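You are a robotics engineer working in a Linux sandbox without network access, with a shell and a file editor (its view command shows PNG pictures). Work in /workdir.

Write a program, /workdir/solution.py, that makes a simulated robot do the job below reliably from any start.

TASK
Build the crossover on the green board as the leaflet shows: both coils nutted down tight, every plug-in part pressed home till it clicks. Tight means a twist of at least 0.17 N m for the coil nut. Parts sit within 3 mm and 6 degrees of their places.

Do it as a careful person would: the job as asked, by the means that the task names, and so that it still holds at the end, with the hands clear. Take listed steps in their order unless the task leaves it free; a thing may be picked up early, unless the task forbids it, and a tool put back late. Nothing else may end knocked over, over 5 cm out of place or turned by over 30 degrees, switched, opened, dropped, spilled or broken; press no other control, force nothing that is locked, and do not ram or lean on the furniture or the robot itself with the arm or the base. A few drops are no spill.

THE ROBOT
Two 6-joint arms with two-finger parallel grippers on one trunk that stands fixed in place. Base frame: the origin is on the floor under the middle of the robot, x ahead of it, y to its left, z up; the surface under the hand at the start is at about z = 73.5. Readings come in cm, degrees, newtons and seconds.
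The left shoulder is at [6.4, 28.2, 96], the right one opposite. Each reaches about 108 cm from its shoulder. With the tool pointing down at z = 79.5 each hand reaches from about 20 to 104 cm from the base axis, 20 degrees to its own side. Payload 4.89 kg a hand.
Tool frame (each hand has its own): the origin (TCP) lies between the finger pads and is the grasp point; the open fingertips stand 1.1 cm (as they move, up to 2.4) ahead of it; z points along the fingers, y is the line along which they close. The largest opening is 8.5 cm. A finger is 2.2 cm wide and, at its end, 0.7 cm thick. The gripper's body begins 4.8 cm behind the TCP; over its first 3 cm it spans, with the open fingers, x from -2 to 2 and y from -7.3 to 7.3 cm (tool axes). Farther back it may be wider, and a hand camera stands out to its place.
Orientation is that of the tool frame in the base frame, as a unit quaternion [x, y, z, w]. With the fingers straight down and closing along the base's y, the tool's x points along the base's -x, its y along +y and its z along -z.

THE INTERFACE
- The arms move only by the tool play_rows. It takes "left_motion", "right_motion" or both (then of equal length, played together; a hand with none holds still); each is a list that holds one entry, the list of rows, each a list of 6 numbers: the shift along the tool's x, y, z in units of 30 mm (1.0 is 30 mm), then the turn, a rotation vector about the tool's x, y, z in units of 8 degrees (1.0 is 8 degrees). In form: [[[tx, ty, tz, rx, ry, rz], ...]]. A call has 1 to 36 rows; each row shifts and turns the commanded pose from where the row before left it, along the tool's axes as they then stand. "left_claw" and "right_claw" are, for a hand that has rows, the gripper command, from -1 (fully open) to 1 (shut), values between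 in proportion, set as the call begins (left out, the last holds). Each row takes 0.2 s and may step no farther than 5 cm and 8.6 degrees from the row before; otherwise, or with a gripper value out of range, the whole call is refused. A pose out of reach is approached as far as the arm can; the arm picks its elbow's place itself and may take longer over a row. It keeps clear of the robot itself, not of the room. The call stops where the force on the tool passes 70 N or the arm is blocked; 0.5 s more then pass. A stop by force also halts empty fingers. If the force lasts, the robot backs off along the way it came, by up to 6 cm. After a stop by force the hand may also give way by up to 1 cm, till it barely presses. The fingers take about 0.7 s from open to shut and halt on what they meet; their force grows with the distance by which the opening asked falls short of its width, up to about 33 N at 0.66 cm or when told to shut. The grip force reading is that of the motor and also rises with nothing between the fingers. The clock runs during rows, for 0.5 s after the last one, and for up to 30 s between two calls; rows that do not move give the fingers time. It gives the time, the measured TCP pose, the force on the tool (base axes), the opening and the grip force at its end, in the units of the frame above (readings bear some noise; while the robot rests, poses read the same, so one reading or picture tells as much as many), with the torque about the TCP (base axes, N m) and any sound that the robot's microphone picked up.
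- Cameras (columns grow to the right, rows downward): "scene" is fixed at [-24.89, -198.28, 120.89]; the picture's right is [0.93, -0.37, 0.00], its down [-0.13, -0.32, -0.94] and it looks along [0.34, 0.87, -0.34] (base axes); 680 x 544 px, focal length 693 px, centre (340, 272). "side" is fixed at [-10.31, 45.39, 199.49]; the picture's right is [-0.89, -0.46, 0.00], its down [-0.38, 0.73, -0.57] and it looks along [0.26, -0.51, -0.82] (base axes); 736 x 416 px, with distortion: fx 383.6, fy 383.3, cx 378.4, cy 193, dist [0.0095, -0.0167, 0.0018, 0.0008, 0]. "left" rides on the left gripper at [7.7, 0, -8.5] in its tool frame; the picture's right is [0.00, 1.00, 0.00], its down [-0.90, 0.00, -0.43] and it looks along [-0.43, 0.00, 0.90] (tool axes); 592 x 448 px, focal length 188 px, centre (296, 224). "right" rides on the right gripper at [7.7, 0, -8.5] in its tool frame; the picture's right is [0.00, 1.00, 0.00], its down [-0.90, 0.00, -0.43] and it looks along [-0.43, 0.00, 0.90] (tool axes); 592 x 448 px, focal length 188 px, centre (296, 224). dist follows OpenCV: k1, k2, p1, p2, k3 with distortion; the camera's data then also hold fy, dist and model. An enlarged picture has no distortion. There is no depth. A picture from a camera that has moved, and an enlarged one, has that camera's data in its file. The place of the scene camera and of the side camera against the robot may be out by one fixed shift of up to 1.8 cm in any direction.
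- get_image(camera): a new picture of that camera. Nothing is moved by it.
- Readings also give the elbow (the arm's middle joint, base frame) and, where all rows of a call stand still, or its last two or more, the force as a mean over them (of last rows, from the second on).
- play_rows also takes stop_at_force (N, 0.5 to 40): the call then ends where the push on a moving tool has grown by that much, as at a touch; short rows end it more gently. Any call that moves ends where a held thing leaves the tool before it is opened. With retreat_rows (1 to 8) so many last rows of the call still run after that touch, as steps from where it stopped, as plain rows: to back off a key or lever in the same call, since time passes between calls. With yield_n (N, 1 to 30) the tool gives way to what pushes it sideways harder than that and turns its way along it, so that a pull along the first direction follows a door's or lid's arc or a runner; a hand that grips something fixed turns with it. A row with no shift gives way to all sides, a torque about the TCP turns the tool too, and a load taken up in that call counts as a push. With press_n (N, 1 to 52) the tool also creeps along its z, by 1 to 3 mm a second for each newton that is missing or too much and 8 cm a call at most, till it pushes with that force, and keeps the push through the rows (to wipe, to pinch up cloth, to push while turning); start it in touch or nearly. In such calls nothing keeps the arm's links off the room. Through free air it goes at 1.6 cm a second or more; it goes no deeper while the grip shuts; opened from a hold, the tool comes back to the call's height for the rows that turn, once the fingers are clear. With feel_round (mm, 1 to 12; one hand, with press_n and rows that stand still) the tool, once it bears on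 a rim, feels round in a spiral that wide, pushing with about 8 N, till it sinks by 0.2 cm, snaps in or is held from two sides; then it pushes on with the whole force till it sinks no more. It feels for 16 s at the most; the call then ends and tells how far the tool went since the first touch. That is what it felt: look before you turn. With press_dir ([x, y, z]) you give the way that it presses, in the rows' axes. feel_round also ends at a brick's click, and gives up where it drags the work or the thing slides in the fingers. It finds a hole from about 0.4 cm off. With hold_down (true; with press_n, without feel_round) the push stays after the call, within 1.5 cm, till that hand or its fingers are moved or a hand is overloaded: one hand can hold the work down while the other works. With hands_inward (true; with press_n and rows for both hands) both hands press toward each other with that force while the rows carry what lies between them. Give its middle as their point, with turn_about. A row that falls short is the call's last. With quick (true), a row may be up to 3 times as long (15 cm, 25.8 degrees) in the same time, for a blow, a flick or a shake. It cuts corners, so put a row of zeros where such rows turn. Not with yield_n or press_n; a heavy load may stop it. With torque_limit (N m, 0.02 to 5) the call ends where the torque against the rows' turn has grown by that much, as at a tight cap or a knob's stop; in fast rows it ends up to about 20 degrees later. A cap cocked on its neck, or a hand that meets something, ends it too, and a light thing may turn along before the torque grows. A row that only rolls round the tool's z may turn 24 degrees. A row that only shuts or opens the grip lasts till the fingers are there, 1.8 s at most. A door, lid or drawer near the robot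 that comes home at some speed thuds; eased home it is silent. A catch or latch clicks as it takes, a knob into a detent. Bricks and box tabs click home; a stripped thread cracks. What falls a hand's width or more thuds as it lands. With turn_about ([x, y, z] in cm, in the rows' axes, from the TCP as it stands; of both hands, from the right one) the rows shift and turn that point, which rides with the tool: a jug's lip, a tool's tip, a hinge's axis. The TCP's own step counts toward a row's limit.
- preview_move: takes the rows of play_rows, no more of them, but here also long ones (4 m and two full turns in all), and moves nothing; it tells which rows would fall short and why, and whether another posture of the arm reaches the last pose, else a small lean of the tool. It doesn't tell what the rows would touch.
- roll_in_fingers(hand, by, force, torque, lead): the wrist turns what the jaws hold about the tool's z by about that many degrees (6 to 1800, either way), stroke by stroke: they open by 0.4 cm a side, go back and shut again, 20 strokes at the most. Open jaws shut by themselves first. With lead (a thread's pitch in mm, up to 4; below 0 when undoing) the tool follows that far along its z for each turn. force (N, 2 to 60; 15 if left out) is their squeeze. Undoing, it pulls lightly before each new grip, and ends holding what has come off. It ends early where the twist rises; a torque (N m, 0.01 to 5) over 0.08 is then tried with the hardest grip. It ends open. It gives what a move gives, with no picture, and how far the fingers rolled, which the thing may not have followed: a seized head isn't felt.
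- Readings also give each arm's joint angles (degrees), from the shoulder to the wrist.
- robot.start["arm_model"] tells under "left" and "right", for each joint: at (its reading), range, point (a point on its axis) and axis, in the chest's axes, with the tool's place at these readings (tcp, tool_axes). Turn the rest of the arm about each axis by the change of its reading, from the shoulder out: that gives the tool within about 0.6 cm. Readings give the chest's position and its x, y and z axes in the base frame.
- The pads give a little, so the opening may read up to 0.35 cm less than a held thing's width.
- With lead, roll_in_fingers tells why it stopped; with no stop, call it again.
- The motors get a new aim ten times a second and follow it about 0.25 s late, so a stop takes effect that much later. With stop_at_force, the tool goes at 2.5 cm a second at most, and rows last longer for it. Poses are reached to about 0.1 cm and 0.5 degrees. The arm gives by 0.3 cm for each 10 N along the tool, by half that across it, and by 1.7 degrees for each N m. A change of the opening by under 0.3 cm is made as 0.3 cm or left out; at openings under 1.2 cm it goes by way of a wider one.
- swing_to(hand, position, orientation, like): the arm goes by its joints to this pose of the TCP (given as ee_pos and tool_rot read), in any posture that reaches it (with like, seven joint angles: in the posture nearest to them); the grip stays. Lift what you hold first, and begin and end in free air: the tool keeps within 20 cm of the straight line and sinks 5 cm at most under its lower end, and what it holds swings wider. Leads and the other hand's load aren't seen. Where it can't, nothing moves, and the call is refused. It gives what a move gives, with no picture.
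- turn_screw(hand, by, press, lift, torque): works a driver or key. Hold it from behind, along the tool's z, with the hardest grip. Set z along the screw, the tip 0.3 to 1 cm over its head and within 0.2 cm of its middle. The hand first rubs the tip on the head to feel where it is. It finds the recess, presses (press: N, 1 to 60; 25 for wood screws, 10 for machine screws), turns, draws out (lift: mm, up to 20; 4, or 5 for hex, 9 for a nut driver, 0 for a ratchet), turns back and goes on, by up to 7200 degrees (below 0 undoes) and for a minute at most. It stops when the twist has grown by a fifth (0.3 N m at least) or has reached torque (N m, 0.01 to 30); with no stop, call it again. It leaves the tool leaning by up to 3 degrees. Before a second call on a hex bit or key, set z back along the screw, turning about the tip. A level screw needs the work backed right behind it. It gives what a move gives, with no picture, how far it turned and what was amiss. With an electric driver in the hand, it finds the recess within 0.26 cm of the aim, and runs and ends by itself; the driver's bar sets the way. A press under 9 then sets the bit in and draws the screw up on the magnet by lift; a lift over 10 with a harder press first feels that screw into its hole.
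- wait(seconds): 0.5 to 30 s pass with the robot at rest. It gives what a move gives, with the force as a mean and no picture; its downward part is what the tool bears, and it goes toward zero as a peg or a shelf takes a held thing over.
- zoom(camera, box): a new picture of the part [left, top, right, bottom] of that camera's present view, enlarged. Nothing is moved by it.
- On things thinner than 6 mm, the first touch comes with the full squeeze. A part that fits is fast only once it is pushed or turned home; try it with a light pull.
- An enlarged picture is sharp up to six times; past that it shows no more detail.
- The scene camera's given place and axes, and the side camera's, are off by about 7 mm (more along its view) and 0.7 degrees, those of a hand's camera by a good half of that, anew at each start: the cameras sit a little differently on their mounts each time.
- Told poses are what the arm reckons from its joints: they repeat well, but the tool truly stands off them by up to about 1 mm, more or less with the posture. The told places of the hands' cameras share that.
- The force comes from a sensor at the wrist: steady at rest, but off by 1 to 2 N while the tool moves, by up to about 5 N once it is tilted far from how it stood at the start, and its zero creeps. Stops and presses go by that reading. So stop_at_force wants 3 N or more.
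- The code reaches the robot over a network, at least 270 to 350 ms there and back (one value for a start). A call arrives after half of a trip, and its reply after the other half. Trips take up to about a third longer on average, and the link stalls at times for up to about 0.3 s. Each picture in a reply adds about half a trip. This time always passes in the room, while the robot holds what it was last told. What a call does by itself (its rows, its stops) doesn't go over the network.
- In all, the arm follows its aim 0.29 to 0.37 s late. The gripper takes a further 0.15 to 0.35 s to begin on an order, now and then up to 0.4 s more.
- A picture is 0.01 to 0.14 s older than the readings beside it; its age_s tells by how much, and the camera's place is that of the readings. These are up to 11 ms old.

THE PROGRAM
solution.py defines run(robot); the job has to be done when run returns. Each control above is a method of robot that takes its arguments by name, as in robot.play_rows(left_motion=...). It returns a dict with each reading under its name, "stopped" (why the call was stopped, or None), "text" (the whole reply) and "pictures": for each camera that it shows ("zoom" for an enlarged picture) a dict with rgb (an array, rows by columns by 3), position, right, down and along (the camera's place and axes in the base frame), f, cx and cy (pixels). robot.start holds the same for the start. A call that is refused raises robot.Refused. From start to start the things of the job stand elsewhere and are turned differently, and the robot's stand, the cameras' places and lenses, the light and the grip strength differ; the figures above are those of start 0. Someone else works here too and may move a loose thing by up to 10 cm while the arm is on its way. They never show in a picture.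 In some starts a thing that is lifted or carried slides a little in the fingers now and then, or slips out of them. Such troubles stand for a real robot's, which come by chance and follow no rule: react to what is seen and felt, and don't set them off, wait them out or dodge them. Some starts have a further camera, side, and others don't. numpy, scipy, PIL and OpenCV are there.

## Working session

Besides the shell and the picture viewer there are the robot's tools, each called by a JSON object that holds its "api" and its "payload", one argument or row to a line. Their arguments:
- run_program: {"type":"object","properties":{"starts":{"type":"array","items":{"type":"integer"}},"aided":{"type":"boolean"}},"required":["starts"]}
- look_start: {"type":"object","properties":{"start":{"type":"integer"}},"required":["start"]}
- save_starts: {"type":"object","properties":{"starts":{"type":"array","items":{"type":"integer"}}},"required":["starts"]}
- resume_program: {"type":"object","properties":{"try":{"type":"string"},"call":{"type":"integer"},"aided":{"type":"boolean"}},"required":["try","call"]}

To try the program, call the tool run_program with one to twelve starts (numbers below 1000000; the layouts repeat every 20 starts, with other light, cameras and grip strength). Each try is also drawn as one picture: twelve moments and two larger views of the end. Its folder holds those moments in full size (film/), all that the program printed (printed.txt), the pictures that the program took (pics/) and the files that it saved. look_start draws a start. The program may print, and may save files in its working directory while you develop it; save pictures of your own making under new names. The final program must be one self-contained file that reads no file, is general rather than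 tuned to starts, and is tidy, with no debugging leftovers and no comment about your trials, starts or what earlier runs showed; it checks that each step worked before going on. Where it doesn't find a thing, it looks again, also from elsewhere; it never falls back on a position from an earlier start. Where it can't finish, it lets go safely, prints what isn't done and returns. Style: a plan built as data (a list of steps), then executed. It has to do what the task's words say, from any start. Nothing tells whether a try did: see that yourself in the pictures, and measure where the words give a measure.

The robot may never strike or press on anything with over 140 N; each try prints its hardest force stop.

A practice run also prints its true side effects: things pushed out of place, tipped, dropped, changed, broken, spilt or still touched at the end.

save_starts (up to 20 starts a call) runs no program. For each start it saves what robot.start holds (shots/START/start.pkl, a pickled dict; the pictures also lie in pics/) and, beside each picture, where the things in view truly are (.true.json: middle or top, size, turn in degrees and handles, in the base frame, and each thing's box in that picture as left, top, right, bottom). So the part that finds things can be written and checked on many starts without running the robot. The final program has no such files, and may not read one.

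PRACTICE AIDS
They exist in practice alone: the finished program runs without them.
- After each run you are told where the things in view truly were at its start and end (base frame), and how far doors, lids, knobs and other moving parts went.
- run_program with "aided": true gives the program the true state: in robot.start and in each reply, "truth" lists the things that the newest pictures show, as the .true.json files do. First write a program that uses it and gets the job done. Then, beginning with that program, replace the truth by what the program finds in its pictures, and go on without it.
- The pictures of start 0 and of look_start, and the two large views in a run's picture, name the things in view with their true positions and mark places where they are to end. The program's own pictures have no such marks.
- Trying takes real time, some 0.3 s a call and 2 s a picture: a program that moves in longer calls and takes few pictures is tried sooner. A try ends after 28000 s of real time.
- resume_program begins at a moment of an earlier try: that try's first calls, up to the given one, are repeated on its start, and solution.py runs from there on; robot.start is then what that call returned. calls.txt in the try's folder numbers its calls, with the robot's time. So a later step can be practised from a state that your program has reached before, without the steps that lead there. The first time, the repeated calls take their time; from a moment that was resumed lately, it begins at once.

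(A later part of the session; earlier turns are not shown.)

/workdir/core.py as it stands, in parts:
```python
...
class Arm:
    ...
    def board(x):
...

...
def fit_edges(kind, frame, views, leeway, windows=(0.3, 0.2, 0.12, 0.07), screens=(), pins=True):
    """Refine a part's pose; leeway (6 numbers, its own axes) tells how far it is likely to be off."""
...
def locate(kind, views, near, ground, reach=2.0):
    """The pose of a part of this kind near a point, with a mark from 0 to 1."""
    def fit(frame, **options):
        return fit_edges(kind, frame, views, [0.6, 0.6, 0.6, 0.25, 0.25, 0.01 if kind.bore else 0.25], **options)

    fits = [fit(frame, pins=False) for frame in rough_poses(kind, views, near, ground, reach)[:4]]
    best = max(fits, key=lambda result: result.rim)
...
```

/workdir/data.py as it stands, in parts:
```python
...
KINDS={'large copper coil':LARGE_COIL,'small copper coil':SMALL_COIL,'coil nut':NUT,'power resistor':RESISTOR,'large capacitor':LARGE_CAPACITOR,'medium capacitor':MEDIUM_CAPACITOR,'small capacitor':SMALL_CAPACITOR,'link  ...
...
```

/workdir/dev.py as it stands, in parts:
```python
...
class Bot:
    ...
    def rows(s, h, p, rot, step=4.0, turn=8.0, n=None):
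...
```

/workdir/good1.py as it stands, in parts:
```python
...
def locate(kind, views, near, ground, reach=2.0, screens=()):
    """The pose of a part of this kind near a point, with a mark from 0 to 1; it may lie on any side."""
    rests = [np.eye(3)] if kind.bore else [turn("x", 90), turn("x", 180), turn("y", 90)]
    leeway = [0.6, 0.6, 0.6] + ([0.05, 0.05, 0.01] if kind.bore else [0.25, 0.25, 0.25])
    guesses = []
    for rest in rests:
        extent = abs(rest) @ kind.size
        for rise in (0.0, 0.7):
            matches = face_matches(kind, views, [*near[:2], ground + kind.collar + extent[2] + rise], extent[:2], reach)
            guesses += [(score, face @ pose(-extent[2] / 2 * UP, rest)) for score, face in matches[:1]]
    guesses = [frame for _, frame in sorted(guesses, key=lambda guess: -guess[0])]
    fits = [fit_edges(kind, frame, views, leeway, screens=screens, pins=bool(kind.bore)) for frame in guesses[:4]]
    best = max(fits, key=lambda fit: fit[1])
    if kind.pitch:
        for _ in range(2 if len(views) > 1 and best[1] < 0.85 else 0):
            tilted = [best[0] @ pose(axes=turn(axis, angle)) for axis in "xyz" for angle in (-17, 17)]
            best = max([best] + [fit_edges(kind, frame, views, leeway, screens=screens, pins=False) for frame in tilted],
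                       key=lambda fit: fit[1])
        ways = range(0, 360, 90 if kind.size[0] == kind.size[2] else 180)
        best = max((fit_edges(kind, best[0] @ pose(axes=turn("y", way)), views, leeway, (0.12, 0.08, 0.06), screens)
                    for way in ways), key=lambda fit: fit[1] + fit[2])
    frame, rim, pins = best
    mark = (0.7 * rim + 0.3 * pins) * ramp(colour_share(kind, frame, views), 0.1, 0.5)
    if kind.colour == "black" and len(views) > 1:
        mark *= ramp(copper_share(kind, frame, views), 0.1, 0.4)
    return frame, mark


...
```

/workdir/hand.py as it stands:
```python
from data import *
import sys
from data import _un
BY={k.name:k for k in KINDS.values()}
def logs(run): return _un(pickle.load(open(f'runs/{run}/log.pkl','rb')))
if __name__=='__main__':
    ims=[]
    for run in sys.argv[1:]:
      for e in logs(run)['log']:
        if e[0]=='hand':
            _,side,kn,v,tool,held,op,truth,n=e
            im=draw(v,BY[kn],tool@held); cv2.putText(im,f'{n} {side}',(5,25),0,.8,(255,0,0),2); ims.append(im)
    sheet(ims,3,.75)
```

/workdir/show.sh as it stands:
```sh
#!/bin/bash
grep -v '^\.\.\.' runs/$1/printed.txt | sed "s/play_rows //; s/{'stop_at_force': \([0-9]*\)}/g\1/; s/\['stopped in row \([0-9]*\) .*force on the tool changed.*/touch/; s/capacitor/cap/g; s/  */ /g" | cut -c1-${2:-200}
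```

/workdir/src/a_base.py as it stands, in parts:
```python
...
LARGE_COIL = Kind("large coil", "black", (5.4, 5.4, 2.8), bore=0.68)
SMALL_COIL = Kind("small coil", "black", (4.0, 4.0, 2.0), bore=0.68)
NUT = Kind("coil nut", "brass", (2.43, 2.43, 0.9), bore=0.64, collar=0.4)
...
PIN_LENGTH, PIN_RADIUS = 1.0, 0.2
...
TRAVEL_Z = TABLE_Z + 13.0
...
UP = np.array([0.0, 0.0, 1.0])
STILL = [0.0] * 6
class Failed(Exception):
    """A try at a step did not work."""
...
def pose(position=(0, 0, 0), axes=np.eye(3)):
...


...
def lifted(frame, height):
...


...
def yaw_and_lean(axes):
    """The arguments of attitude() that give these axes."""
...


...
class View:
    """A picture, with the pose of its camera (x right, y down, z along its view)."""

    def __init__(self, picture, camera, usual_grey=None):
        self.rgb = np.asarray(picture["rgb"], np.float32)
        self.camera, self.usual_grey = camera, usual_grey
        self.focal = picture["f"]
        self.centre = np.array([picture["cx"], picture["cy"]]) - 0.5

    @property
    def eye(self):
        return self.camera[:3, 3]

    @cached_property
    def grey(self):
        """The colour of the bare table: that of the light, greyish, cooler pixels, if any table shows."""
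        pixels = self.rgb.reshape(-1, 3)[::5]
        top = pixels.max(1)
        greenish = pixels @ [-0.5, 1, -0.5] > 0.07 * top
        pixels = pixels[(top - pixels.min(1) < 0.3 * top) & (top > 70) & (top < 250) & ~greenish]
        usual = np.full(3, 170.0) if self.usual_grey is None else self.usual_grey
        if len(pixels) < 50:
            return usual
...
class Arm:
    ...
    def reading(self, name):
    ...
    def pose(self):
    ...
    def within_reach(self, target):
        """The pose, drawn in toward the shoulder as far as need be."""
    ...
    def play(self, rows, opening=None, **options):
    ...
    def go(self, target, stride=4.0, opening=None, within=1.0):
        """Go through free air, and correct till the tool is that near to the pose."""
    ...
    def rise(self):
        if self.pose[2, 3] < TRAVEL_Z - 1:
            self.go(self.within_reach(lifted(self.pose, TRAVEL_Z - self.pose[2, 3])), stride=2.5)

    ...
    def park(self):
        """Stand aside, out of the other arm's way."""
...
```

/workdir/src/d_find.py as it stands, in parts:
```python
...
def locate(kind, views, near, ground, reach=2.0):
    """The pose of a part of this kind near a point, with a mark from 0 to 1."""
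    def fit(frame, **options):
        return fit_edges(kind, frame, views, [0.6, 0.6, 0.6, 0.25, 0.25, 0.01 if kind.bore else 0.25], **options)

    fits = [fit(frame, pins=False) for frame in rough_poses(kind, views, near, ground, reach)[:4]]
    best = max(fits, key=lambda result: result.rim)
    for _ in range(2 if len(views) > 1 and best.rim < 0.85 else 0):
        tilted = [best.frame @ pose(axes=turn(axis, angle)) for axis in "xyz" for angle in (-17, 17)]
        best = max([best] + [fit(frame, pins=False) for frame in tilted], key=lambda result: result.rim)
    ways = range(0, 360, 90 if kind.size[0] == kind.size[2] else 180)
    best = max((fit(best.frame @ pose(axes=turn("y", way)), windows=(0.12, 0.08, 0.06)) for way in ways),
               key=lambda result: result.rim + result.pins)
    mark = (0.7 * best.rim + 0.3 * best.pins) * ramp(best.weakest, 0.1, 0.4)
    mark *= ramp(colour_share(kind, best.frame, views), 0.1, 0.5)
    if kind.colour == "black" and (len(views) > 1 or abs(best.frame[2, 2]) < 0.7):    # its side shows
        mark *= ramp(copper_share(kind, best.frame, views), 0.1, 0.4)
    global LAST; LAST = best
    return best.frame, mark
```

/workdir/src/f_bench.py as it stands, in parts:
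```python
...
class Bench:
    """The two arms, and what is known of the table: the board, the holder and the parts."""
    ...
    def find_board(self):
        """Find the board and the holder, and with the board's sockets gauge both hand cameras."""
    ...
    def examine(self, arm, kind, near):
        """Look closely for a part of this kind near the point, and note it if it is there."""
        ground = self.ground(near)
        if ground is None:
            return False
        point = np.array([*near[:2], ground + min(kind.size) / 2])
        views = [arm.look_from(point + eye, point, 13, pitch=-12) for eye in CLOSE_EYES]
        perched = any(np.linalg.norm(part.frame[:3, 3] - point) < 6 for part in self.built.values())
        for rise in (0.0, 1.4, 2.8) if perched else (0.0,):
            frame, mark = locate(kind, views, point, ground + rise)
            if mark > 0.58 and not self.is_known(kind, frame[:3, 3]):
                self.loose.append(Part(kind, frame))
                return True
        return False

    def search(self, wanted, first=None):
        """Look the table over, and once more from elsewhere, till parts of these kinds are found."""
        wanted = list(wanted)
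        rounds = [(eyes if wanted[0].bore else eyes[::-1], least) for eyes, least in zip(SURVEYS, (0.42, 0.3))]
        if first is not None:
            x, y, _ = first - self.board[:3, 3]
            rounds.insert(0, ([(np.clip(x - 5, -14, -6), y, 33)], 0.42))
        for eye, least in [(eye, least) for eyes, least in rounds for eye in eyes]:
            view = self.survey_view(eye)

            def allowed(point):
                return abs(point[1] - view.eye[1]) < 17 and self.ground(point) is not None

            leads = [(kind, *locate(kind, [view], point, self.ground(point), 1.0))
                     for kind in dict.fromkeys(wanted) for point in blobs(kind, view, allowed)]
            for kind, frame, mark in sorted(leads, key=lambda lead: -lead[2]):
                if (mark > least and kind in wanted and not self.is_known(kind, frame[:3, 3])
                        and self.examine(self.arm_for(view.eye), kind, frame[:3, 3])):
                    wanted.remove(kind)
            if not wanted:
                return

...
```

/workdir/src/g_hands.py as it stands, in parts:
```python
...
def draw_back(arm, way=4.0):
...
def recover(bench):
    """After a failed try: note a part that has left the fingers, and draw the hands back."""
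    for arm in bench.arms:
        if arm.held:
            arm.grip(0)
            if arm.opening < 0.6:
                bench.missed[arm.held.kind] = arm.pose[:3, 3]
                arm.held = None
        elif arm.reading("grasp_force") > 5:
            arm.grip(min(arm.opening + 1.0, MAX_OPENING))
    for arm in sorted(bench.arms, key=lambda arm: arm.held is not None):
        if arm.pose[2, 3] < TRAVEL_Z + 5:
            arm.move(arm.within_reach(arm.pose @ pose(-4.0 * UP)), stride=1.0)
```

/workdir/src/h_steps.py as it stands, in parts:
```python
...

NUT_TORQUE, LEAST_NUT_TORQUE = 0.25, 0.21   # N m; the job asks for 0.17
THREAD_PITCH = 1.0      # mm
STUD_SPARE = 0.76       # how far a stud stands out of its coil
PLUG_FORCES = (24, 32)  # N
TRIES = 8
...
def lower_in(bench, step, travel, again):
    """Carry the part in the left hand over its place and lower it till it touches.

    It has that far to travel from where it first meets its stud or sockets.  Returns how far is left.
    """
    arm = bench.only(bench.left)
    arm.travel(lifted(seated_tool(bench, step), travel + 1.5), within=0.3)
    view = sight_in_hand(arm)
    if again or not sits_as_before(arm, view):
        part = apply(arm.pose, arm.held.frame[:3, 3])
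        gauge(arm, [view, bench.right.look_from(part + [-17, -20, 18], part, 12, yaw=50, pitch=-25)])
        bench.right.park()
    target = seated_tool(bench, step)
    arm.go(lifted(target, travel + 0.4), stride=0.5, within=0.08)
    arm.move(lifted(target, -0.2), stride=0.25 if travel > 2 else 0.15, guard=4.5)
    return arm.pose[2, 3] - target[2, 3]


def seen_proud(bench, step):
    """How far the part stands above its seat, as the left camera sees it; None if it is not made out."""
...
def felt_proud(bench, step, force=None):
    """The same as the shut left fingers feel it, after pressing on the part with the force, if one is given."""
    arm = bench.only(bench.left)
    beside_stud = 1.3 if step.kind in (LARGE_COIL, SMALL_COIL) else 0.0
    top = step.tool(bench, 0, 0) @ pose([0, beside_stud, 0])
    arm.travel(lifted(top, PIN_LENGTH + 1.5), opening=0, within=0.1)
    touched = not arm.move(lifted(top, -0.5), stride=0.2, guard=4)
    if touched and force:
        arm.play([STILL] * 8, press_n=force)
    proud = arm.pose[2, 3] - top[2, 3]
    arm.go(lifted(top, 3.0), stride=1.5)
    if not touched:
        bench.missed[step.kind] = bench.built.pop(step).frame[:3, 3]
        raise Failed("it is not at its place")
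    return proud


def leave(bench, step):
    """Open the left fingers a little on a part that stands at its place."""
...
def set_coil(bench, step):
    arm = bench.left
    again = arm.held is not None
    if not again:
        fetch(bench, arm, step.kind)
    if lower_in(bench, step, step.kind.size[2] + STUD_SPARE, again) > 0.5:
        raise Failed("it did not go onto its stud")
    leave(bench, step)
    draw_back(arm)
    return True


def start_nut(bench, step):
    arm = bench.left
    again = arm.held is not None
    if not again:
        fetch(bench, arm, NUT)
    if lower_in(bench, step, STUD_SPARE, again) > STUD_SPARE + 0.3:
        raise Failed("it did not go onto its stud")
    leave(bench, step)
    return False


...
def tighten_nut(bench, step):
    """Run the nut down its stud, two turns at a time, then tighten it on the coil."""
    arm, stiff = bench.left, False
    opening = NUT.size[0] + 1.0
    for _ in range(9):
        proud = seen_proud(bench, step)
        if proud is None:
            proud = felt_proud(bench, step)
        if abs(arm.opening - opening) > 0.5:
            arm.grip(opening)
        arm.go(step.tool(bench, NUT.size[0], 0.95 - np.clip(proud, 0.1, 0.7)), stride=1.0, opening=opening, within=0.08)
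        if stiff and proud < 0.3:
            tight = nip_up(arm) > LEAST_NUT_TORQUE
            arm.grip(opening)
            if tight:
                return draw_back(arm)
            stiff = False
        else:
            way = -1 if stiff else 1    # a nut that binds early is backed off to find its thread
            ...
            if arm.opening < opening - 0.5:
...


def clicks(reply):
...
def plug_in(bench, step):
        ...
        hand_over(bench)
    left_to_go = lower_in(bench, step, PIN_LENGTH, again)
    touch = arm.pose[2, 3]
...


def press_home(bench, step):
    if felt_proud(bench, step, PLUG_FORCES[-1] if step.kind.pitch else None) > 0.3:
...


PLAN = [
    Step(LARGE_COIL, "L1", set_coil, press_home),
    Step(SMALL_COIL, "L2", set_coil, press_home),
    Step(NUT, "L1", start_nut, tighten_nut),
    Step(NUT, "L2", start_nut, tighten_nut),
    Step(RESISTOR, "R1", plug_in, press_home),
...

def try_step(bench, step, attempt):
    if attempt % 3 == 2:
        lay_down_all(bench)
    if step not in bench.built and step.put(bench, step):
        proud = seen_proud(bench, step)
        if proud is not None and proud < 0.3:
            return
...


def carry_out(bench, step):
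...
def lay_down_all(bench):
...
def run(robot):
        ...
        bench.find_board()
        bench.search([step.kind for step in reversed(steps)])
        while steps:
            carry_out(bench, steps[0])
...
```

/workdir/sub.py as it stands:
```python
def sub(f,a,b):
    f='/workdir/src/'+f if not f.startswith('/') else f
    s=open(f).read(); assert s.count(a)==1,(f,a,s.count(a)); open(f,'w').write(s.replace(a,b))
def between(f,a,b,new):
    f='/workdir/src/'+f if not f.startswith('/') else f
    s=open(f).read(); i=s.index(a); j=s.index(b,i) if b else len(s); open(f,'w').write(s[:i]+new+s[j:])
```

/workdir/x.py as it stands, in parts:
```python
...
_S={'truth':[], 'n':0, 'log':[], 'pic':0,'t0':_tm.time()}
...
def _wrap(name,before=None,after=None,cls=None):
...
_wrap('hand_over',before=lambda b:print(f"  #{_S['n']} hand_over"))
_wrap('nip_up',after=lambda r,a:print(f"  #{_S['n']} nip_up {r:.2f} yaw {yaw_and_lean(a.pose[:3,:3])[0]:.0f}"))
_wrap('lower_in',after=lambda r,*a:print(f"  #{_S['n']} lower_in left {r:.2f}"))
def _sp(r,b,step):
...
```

View /workdir/v/a.png

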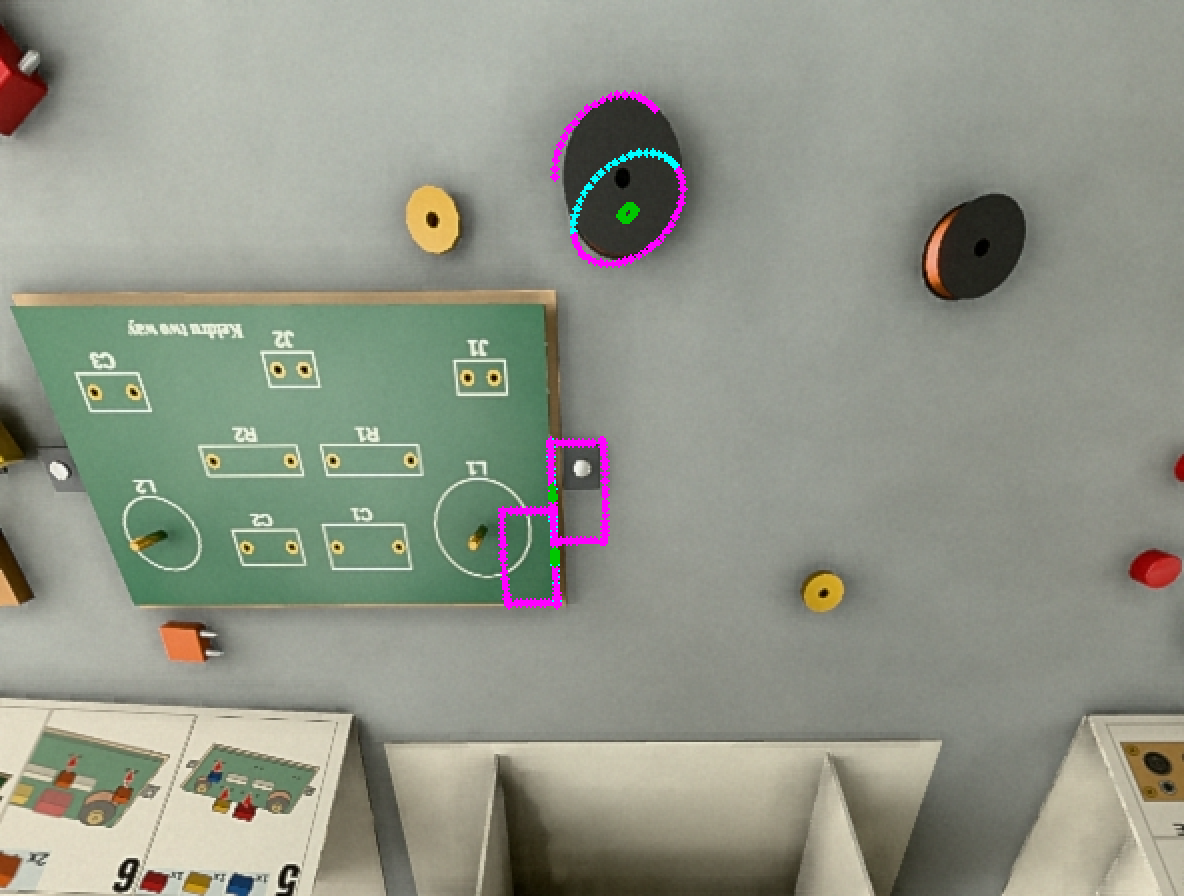

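```bash
cd /workdir && python - <<'E'
from sub import *
sub('d_find.py','''    def fit(frame, **options):
        return fit_edges(kind, frame, views, [0.6, 0.6, 0.6, 0.25, 0.25, 0.01 if kind.bore else 0.25], **options)

    fits = [fit(frame, pins=False) for''','''    leeway = [0.6, 0.6, 0.6] + ([0.05, 0.05, 0.01] if kind.bore else [0.25, 0.25, 0.25])

    def fit(frame, **options):
        return fit_edges(kind, frame, views, leeway, **options)

    fits = [fit(frame, pins=False) for''')
E
./mk.sh spy.py; export OMP_NUM_THREADS=1; timeout 500 python t5.py 010_start2 011_start3 017_start6 | head -6; cat > t9.py <<'E'
from hand import *
import core
np.set_printoptions(precision=2,suppress=True,linewidth=200)
for run in sorted(os.listdir('runs')):
  if not os.path.exists(f'runs/{run}/log.pkl') or run<'020': continue
  for e in logs(run)['log']:
    if e[0]=='locate2':
        kn,vs,near,ground,r,truth=e[1:7]; kind=BY[kn]
        d0=min([np.linalg.norm((np.array(near)-t['centre'])[:2]) for t in truth if KINDS.get(t['name']) is kind],default=99)
        F,m=locate(kind,vs,near,ground,2.0 if len(vs)>1 else 1.0)
        if m>.4 or d0<3: print(run[4:],e[7],kn,len(vs),F[:3,3],F[:3,2],'old %.2f new %.2f'%(r[1],m),np.round(core.LAST[1:],2),'d %.1f'%d0)
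E
python t9.py
```

```text
large copper coil 11 [((0.69, 0), 'd2', [6.0, 39.0]), ((0.7, 0), 'd13', [2.0, 23.0]), ((0.71, 0), 'd13', [2.0, 23.0])] maxrank 0 
     false 37 0 [((0.29, 4), 'd13', [3.0, 9.0]), ((0.13, 1), 'd13', [13.0, 2.0]), ((0.06, 1), 'd0', [-2.0, 12.0])]
small copper coil 15 [((0.58, 0), '017_start6132_zoom', [-6.0, 44.0]), ((0.7, 0), 'd13', [14.0, 1.0]), ((0.71, 0), 'd16', [14.0, 1.0])] maxrank 1 
     false 67 1 [((0.68, 5), 'd13', [-9.0, -23.0]), ((0.16, 6), 'd16', [-9.0, -22.0]), ((0.14, 1), 'd13', [-16.0, -20.0])]
coil nut 23 [((0.48, 0), '011_start3088_zoom', [7.0, 31.0]), ((0.49, 1), 'd13', [-6.0, 20.0]), ((0.5, 0), 'd16', [14.0, 13.0])] maxrank 2 
     false 32 5 [((0.51, 4), '011_start3088_zoom', [-7.0, 14.0]), ((0.47, 2), '011_start3088_zoom', [6.0, 14.0]), ((0.46, 2), 'd13', [15.0, -3.0])]
start1 43 large coil 1 [51.9  27.13 74.5 ] [ 0.01 -0.   -1.  ] old 0.74 new 0.74 [0.83 0.54 0.67] d 1.1
start1 49 large coil 3 [51.75 27.18 74.81] [-0.02  0.02  1.  ] old 0.74 new 0.74 [0.77 0.66 0.68] d 0.2
start1 51 coil nut 1 [67.69  5.56 73.  ] [ 0. -0.  1.] old 0.73 new 0.73 [0.89 0.36 0.79] d 0.1
start1 51 coil nut 1 [47.49 15.6  74.15] [ 0.01 -0.02  1.  ] old 0.68 new 0.65 [0.81 0.29 0.67] d 0.1
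start1 57 coil nut 3 [66.84  5.75 74.27] [0.01 0.01 1.  ] old 0.86 new 0.86 [0.85 0.87 0.79] d 0.9
start1 73 coil nut 1 [47.48 15.62 74.24] [-0.01 -0.    1.  ] old 0.62 new 0.61 [0.71 0.37 0.52] d 0.1
start1 73 coil nut 1 [38.67 15.2  73.99] [ 0.01  1.   -0.01] old 0.87 new 0.92 [0.91 0.97 0.88] d 0.1
start1 73 coil nut 1 [58.06 10.91 75.26] [-0.01  0.99 -0.11] old 0.56 new 0.52 [0.48 0.62 0.46] d 10.6
start1 79 coil nut 3 [38.71 15.26 74.61] [0.01 1.   0.02] old 0.83 new 0.80 [0.78 0.85 0.71] d 0.2
start1 96 coil nut 1 [47.5  15.62 74.23] [-0.02  0.    1.  ] old 0.66 new 0.59 [0.71 0.33 0.52] d 0.1
start1 96 coil nut 1 [38.58 14.86 73.61] [-0. -0.  1.] old 0.84 new 0.84 [0.99 0.47 0.99] d 0.1
start1 96 coil nut 1 [58.09 10.91 75.25] [-0.01  0.99 -0.11] old 0.55 new 0.45 [0.42 0.62 0.38] d 10.6
start1 102 coil nut 3 [38.58 14.89 73.91] [ 0.01 -0.02 -1.  ] old 0.76 new 0.77 [0.78 0.75 0.69] d 0.1
start1 118 coil nut 1 [47.51 15.66 74.21] [-0.02 -0.    1.  ] old 0.63 new 0.61 [0.72 0.35 0.52] d 0.1
start1 118 coil nut 1 [38.6  15.23 74.  ] [ 0.01 -1.    0.01] old 0.86 new 0.96 [0.97 0.94 0.96] d 0.1
start1 124 coil nut 3 [38.6  15.25 74.57] [ 0.02 -1.   -0.01] old 0.87 new 0.87 [0.87 0.88 0.84] d 0.3
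start1 140 coil nut 1 [47.49 15.64 74.22] [-0.01 -0.01  1.  ] old 0.65 new 0.59 [0.7  0.34 0.52] d 0.1
start1 140 coil nut 1 [38.52 15.27 74.04] [-0. -0.  1.] old 0.84 new 0.83 [0.99 0.46 0.99] d 0.0
start1 146 coil nut 3 [38.52 15.28 74.3 ] [0.01 0.03 1.  ] old 0.81 new 0.81 [0.81 0.81 0.72] d 0.1
start1 162 coil nut 1 [47.5  15.64 74.28] [-0.02  0.    1.  ] old 0.69 new 0.61 [0.7  0.39 0.52] d 0.1
start1 162 coil nut 1 [38.63 15.01 74.11] [-0.  0.  1.] old 0.81 new 0.80 [0.98 0.38 0.98] d 0.1
start1 162 coil nut 1 [45.91 10.77 74.62] [ 0.04  0.99 -0.1 ] old 0.51 new 0.44 [0.41 0.59 0.39] d 5.3
start1 168 coil nut 3 [38.64 15.01 74.28] [0.   0.01 1.  ] old 0.76 new 0.76 [0.75 0.78 0.67] d 0.1
start1 184 large coil 1 [42.17 27.97 75.41] [ 0.07 -1.    0.03] old 0.41 new 0.84 [0.9  0.71 0.86] d 1.1
start1 186 large coil 1 [42.86 29.14 76.96] [-0.97 -0.23 -0.04] old 0.24 new 0.15 [0.34 0.01 0.29] d 0.9
start1 188 large coil 1 [42.24 27.62 75.47] [-0.02 -0.   -1.  ] old 0.28 new 0.13 [0.26 0.25 0.25] d 0.3
start1 223 large coil 1 [ 45.25 -37.57  77.56] [-0.    1.   -0.03] old 0.47 new 0.50 [0.55 1.   0.49] d 64.4
start1 234 large coil 1 [42.   28.03 75.36] [-0.08  1.   -0.01] old 0.55 new 0.57 [0.82 0.   0.79] d 0.7
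start1 240 large coil 3 [42.08 28.01 76.1 ] [-0.07  1.    0.  ] old 0.60 new 0.59 [0.68 0.37 0.61] d 0.1
start1 256 large coil 1 [38.57 27.13 74.61] [-0.02  0.    1.  ] old 0.91 new 0.92 [0.96 0.84 0.93] d 99.0
start1 262 large coil 3 [38.54 27.14 74.82] [-0.01  0.02  1.  ] old 0.84 new 0.84 [0.86 0.79 0.83] d 99.0
start1 278 large coil 1 [38.64 26.95 74.57] [ 0.02 -0.   -1.  ] old 0.89 new 0.89 [0.95 0.77 0.89] d 99.0
start1 284 large coil 3 [38.63 26.97 74.81] [-0.01  0.01  1.  ] old 0.88 new 0.88 [0.9  0.85 0.87] d 99.0
start14 45 coil nut 1 [78.19 25.76 75.22] [ 0.    1.   -0.05] old 0.45 new 0.47 [0.51 0.59 0.48] d 27.8
start14 45 small coil 1 [53.22 18.86 74.12] [-0.01 -0.01 -1.  ] old 0.84 new 0.84 [0.94 0.63 0.89] d 0.5
start14 51 small coil 3 [53.26 18.95 74.41] [-0. -0.  1.] old 0.94 new 0.94 [0.93 0.95 0.91] d 0.1
start14 72 coil nut 1 [53.84  8.09 73.88] [ 0.02 -0.03  1.  ] old 0.78 new 0.68 [0.74 0.54 0.54] d 0.1
start14 72 coil nut 1 [62.24  3.45 74.55] [-0. -0. -1.] old 0.80 new 0.74 [0.99 0.16 0.99] d 0.1
start14 78 coil nut 3 [62.25  3.49 74.3 ] [-0.01  0.01  1.  ] old 0.92 new 0.92 [0.9  0.97 0.89] d 0.1
start14 96 coil nut 1 [53.9   8.06 74.07] [ 0.01 -0.02  1.  ] old 0.83 new 0.71 [0.82 0.46 0.61] d 0.0
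start14 96 coil nut 1 [56.86  4.3  73.64] [ 0.01  1.   -0.04] old 0.80 new 0.87 [0.87 0.88 0.83] d 0.0
start14 102 coil nut 3 [53.93  8.07 74.32] [-0.04  0.01  1.  ] old 0.85 new 0.85 [0.84 0.88 0.8 ] d 0.0
start14 120 coil nut 1 [56.84  4.26 73.67] [ 0.01  1.   -0.02] old 0.79 new 0.82 [0.85 0.75 0.81] d 0.9
start14 126 coil nut 3 [57.07  6.29 74.13] [ 0.05 -0.02 -1.  ] old 0.38 new 0.26 [0.42 0.22 0.32] d 0.3
start14 150 small coil 1 [56.19 20.39 74.47] [-0.   -1.    0.03] old 0.88 new 0.80 [0.85 0.68 0.82] d 0.4
start14 156 small coil 3 [56.25 20.41 75.42] [0. 1. 0.] old 0.77 new 0.74 [0.8  0.61 0.78] d 0.0
start14 172 small coil 1 [56.46 18.11 74.17] [-0.01  0.    1.  ] old 0.92 new 0.92 [0.99 0.77 0.99] d 99.0
start14 178 small coil 3 [56.46 18.1  74.44] [-0.02  0.01  1.  ] old 0.90 new 0.90 [0.9  0.89 0.88] d 99.0
start5 43 coil nut 1 [65.03 23.69 75.39] [-0.   -0.03 -1.  ] old 0.54 new 0.53 [0.66 0.23 0.56] d 0.0
start5 43 small coil 1 [58.65 22.63 73.98] [-0.   -0.03 -1.  ] old 0.76 new 0.76 [0.94 0.32 0.92] d 0.7
start5 49 small coil 3 [58.62 22.82 74.45] [-0.01  0.02  1.  ] old 0.87 new 0.87 [0.89 0.85 0.86] d 0.2
start5 55 coil nut 3 [65.24 23.31 74.36] [-0.01  0.02  1.  ] old 0.92 new 0.92 [0.91 0.93 0.89] d 0.4
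start5 81 small coil 1 [53.38 21.6  74.62] [-0.01 -1.    0.02] old 0.69 new 0.72 [0.73 0.68 0.72] d 0.7
start5 87 small coil 3 [53.39 21.63 75.5 ] [ 0.01  1.   -0.  ] old 0.68 new 0.66 [0.78 0.39 0.75] d 0.0
start5 103 small coil 1 [53.48 19.14 73.99] [-0.01  0.    1.  ] old 0.71 new 0.76 [0.94 0.35 0.88] d 99.0
start5 109 small coil 3 [53.51 19.11 74.47] [-0.02  0.01  1.  ] old 0.87 new 0.87 [0.87 0.86 0.86] d 99.0
```

```bash
cd /workdir && for r in 019_start42 019_start44 019_start50 018_start28; do echo $r; ./show.sh $r 250 | grep -A0 "roll_in\|nip_up\|proud.*nut" | sed "s/{'by': 720, 'force': 20, 'torque': 0.21, 'lead': 1.0}//; s/roll_in_fingers left//" | grep -v "720.0" | cut -c1-170; done
```

```text
019_start42
--
--
--
 #186   [55.74, 11.32, 80.81] F [-0.2, 0.4, 0.0] w 3.55 ['fingers rolled: 1.0', 'strokes: 2', 'stopped: the twist at the wrist rose to the torque asked for']
--
 #203 nip_up 0.25 yaw -56
--
--
--
--
 #255   [55.85, -7.96, 79.93] F [-0.4, 0.3, -0.6] w 3.55 ['fingers rolled: 1.0', 'strokes: 2', 'stopped: the twist at the wrist rose to the torque asked for']
--
 #272 nip_up 0.23 yaw -56
019_start44
--
--
--
 #173   [70.73, 16.29, 80.71] F [-0.7, 1.3, 0.0] w 3.72 ['fingers rolled: 43.0', 'strokes: 2', 'stopped: the twist at the wrist rose to the torque asked for']
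--
 #181 nip_up 0.28 yaw -19
--
--
--
--
 #215   [70.99, -3.04, 79.9] F [0.0, 0.8, 0.3] w 3.51 ['fingers rolled: 8.0', 'strokes: 2', 'stopped: the twist at the wrist rose to the torque asked for']
--
 #228 nip_up 0.34 yaw -39
019_start50
--
--
--
 #309   [70.74, 11.34, 80.78] F [0.1, 0.0, -0.3] w 3.54 ['fingers rolled: 8.0', 'strokes: 2', 'stopped: the twist at the wrist rose to the torque asked for']
--
 #321 nip_up 0.33 yaw -36
--
--
--
--
 #355   [70.95, -7.98, 79.99] F [0.5, 0.0, -0.1] w 3.54 ['fingers rolled: 18.0', 'strokes: 2', 'stopped: the twist at the wrist rose to the torque asked for']
--
 #371 nip_up 0.32 yaw -51
018_start28
--
--
--
 #182   [75.73, 11.29, 80.61] F [0.2, 0.3, -1.6] w 3.72 ['fingers rolled: 40.0', 'strokes: 2', 'stopped: the twist at the wrist rose to the torque asked for']
--
 #198 nip_up 0.27 yaw -51
--
--
--
--
 #246   [75.95, -8.02, 79.94] F [-0.3, -0.1, -1.4] w 3.56 ['fingers rolled: 8.0', 'strokes: 2', 'stopped: the twist at the wrist rose to the torque asked for']
--
 #257 nip_up 0.27 yaw -31
```

```bash
cd /workdir && python - <<'E'
from sub import *
sub('d_find.py','    global LAST; LAST = best\n','')
sub('f_bench.py','if mark > 0.58 and','if mark > 0.55 and')
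sub('h_steps.py','NUT_TORQUE, LEAST_NUT_TORQUE = 0.25, 0.21','NUT_TORQUE, LEAST_NUT_TORQUE = 0.25, 0.2')
sub('h_steps.py','PLUG_FORCES = (24, 32)  # N','COIL_FORCE = 8          # N\nPLUG_FORCES = (24, 32)  # N')
sub('h_steps.py','It has that far to travel from where it first meets its stud or sockets.  Returns how far is left.','It has that far to travel from where it first meets its stud or sockets.\n    Returns the height of the tool with the part home.')
sub('h_steps.py','    return arm.pose[2, 3] - target[2, 3]\n','    return target[2, 3]\n')
sub('h_steps.py','''    if lower_in(bench, step, step.kind.size[2] + STUD_SPARE, again) > 0.5:
        raise Failed("it did not go onto its stud")
''','''    home = lower_in(bench, step, step.kind.size[2] + STUD_SPARE, again)
    if arm.height > home + 0.5:
        arm.play([STILL] * 8, press_n=COIL_FORCE, feel_round=4)
    if arm.height > home + 0.5:
        raise Failed("it did not go onto its stud")
''')
sub('h_steps.py','''    if lower_in(bench, step, STUD_SPARE, again) > STUD_SPARE + 0.3:
''','''    home = lower_in(bench, step, STUD_SPARE, again)
    if arm.height > home + STUD_SPARE + 0.3:
''')
between('h_steps.py','    left_to_go = lower_in','def press_home','''    home = lower_in(bench, step, PIN_LENGTH, again)
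    clicked = clicks(arm.readings)
    if arm.height > home + 0.7:
        clicked = clicks(arm.play([STILL] * 8, press_n=PLUG_FORCES[0], feel_round=4))
        if not clicked and arm.height > home + 0.6:
            raise Failed("its pins did not find their sockets")
    clicked = clicked or any(clicks(arm.play([STILL] * 8, press_n=force)) for force in PLUG_FORCES)
    leave(bench, step)
    draw_back(arm)
    return clicked


''')
sub('a_base.py','''    @property
    def opening(self):''','''    @property
    def height(self):
        return float(self.reading("ee_pos")[2])

    @property
    def opening(self):''')
sub('a_base.py','''        if self.pose[2, 3] < TRAVEL_Z - 1:
            self.go(self.within_reach(lifted(self.pose, TRAVEL_Z - self.pose[2, 3])), stride=2.5)''','''        if self.height < TRAVEL_Z - 1:
            self.go(self.within_reach(lifted(self.pose, TRAVEL_Z - self.height)), stride=2.5)''')
sub('h_steps.py','proud = arm.pose[2, 3] - top[2, 3]','proud = arm.height - top[2, 3]')
sub('g_hands.py','if arm.pose[2, 3] < TRAVEL_Z + 5:','if arm.height < TRAVEL_Z + 5:')
sub('h_steps.py','''    arm, stiff = bench.left, False
    opening = NUT.size[0] + 1.0
    for _ in range(9):
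        proud = seen_proud(bench, step)
''','''    arm, stiff, proud = bench.left, False, np.inf
    opening = NUT.size[0] + 1.0
    for _ in range(9):
        before, proud = proud, seen_proud(bench, step)
''')
sub('h_steps.py','        if stiff and proud < 0.3:\n','        if proud < 0.3 and (stiff or proud > before - 0.05):\n')
sub('h_steps.py','''                return draw_back(arm)
            stiff = False
''','''                return draw_back(arm)
            stiff, proud = False, np.inf
''')
sub('h_steps.py','''    if attempt % 3 == 2:
        lay_down_all(bench)
''','''    if attempt % 3 == 2:
        lay_down_all(bench)
    if attempt == 5:
        survey(bench)
''')
sub('h_steps.py','def try_step','''def survey(bench):
    """Find afresh all the parts that are not on the board yet."""
    bench.loose.clear()
    bench.missed.clear()
    bench.search([step.kind for step in reversed(PLAN) if step not in bench.built])


def try_step''')
sub('h_steps.py','        bench.search([step.kind for step in reversed(steps)])\n','        survey(bench)\n')
sub('f_bench.py','(eyes if wanted[0].bore else eyes[::-1], least)','(eyes if all(kind.bore for kind in wanted) else eyes[::-1], least)')
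sub('/workdir/spy.py','''lower_in left {r:.2f}"''','''lower_in left {a[0].left.height-r:.2f}"''')
sub('/workdir/spy.py','''_wrap('nip_up',after=lambda r,a:print(f"  #{_S['n']} nip_up {r:.2f} yaw {yaw_and_lean(a.pose[:3,:3])[0]:.0f}"))''','''_wrap('play',after=lambda r,a,rows,*x,**k:rows[0][5]==.5 and _S.setdefault('tw',[]).append((round(100*r['left_torque'][2]),r['left_grasp_force'])),cls=Arm)
def _nip(r,a):
    tw=_S.pop('tw'); print(f"  #{_S['n']} nip_up {r:.2f} yaw {yaw_and_lean(a.pose[:3,:3])[0]:.0f} grip {tw[0][1]}:",*[t for t,g in tw])
_wrap('nip_up',after=_nip)''')
E
cat > e6.py <<'E'

def _run(robot):
    b=Bench(robot); b.find_board()
    b.search([NUT,NUT,SMALL_COIL,LARGE_COIL])
    li=lower_in; cnt={}
    a=np.radians(b.board[0,3]*37+b.board[1,3]*11)
    def li2(bench,step,*x):
        true=bench.board
        if step not in cnt:
            cnt[step]=1; d=(0.25 if step.kind is not NUT else (0.15 if step.place=='L1' else .25))*np.array([np.cos(a+len(cnt)*1.6),np.sin(a+len(cnt)*1.6),0]); print('OFFSET',d)
            bench.board=pose(d)@true
        try: return li(bench,step,*x)
        finally: bench.board=true
    globals()['lower_in']=li2
    for s in PLAN[:4]:
        try: carry_out(b,s)
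        except Failed as e: print('GAVE UP',e)
    b.left.park()
E
cat spy.py e6.py > x.py; ./mk.sh x.py; python -c "import solution"
```

```text
(no output)
```

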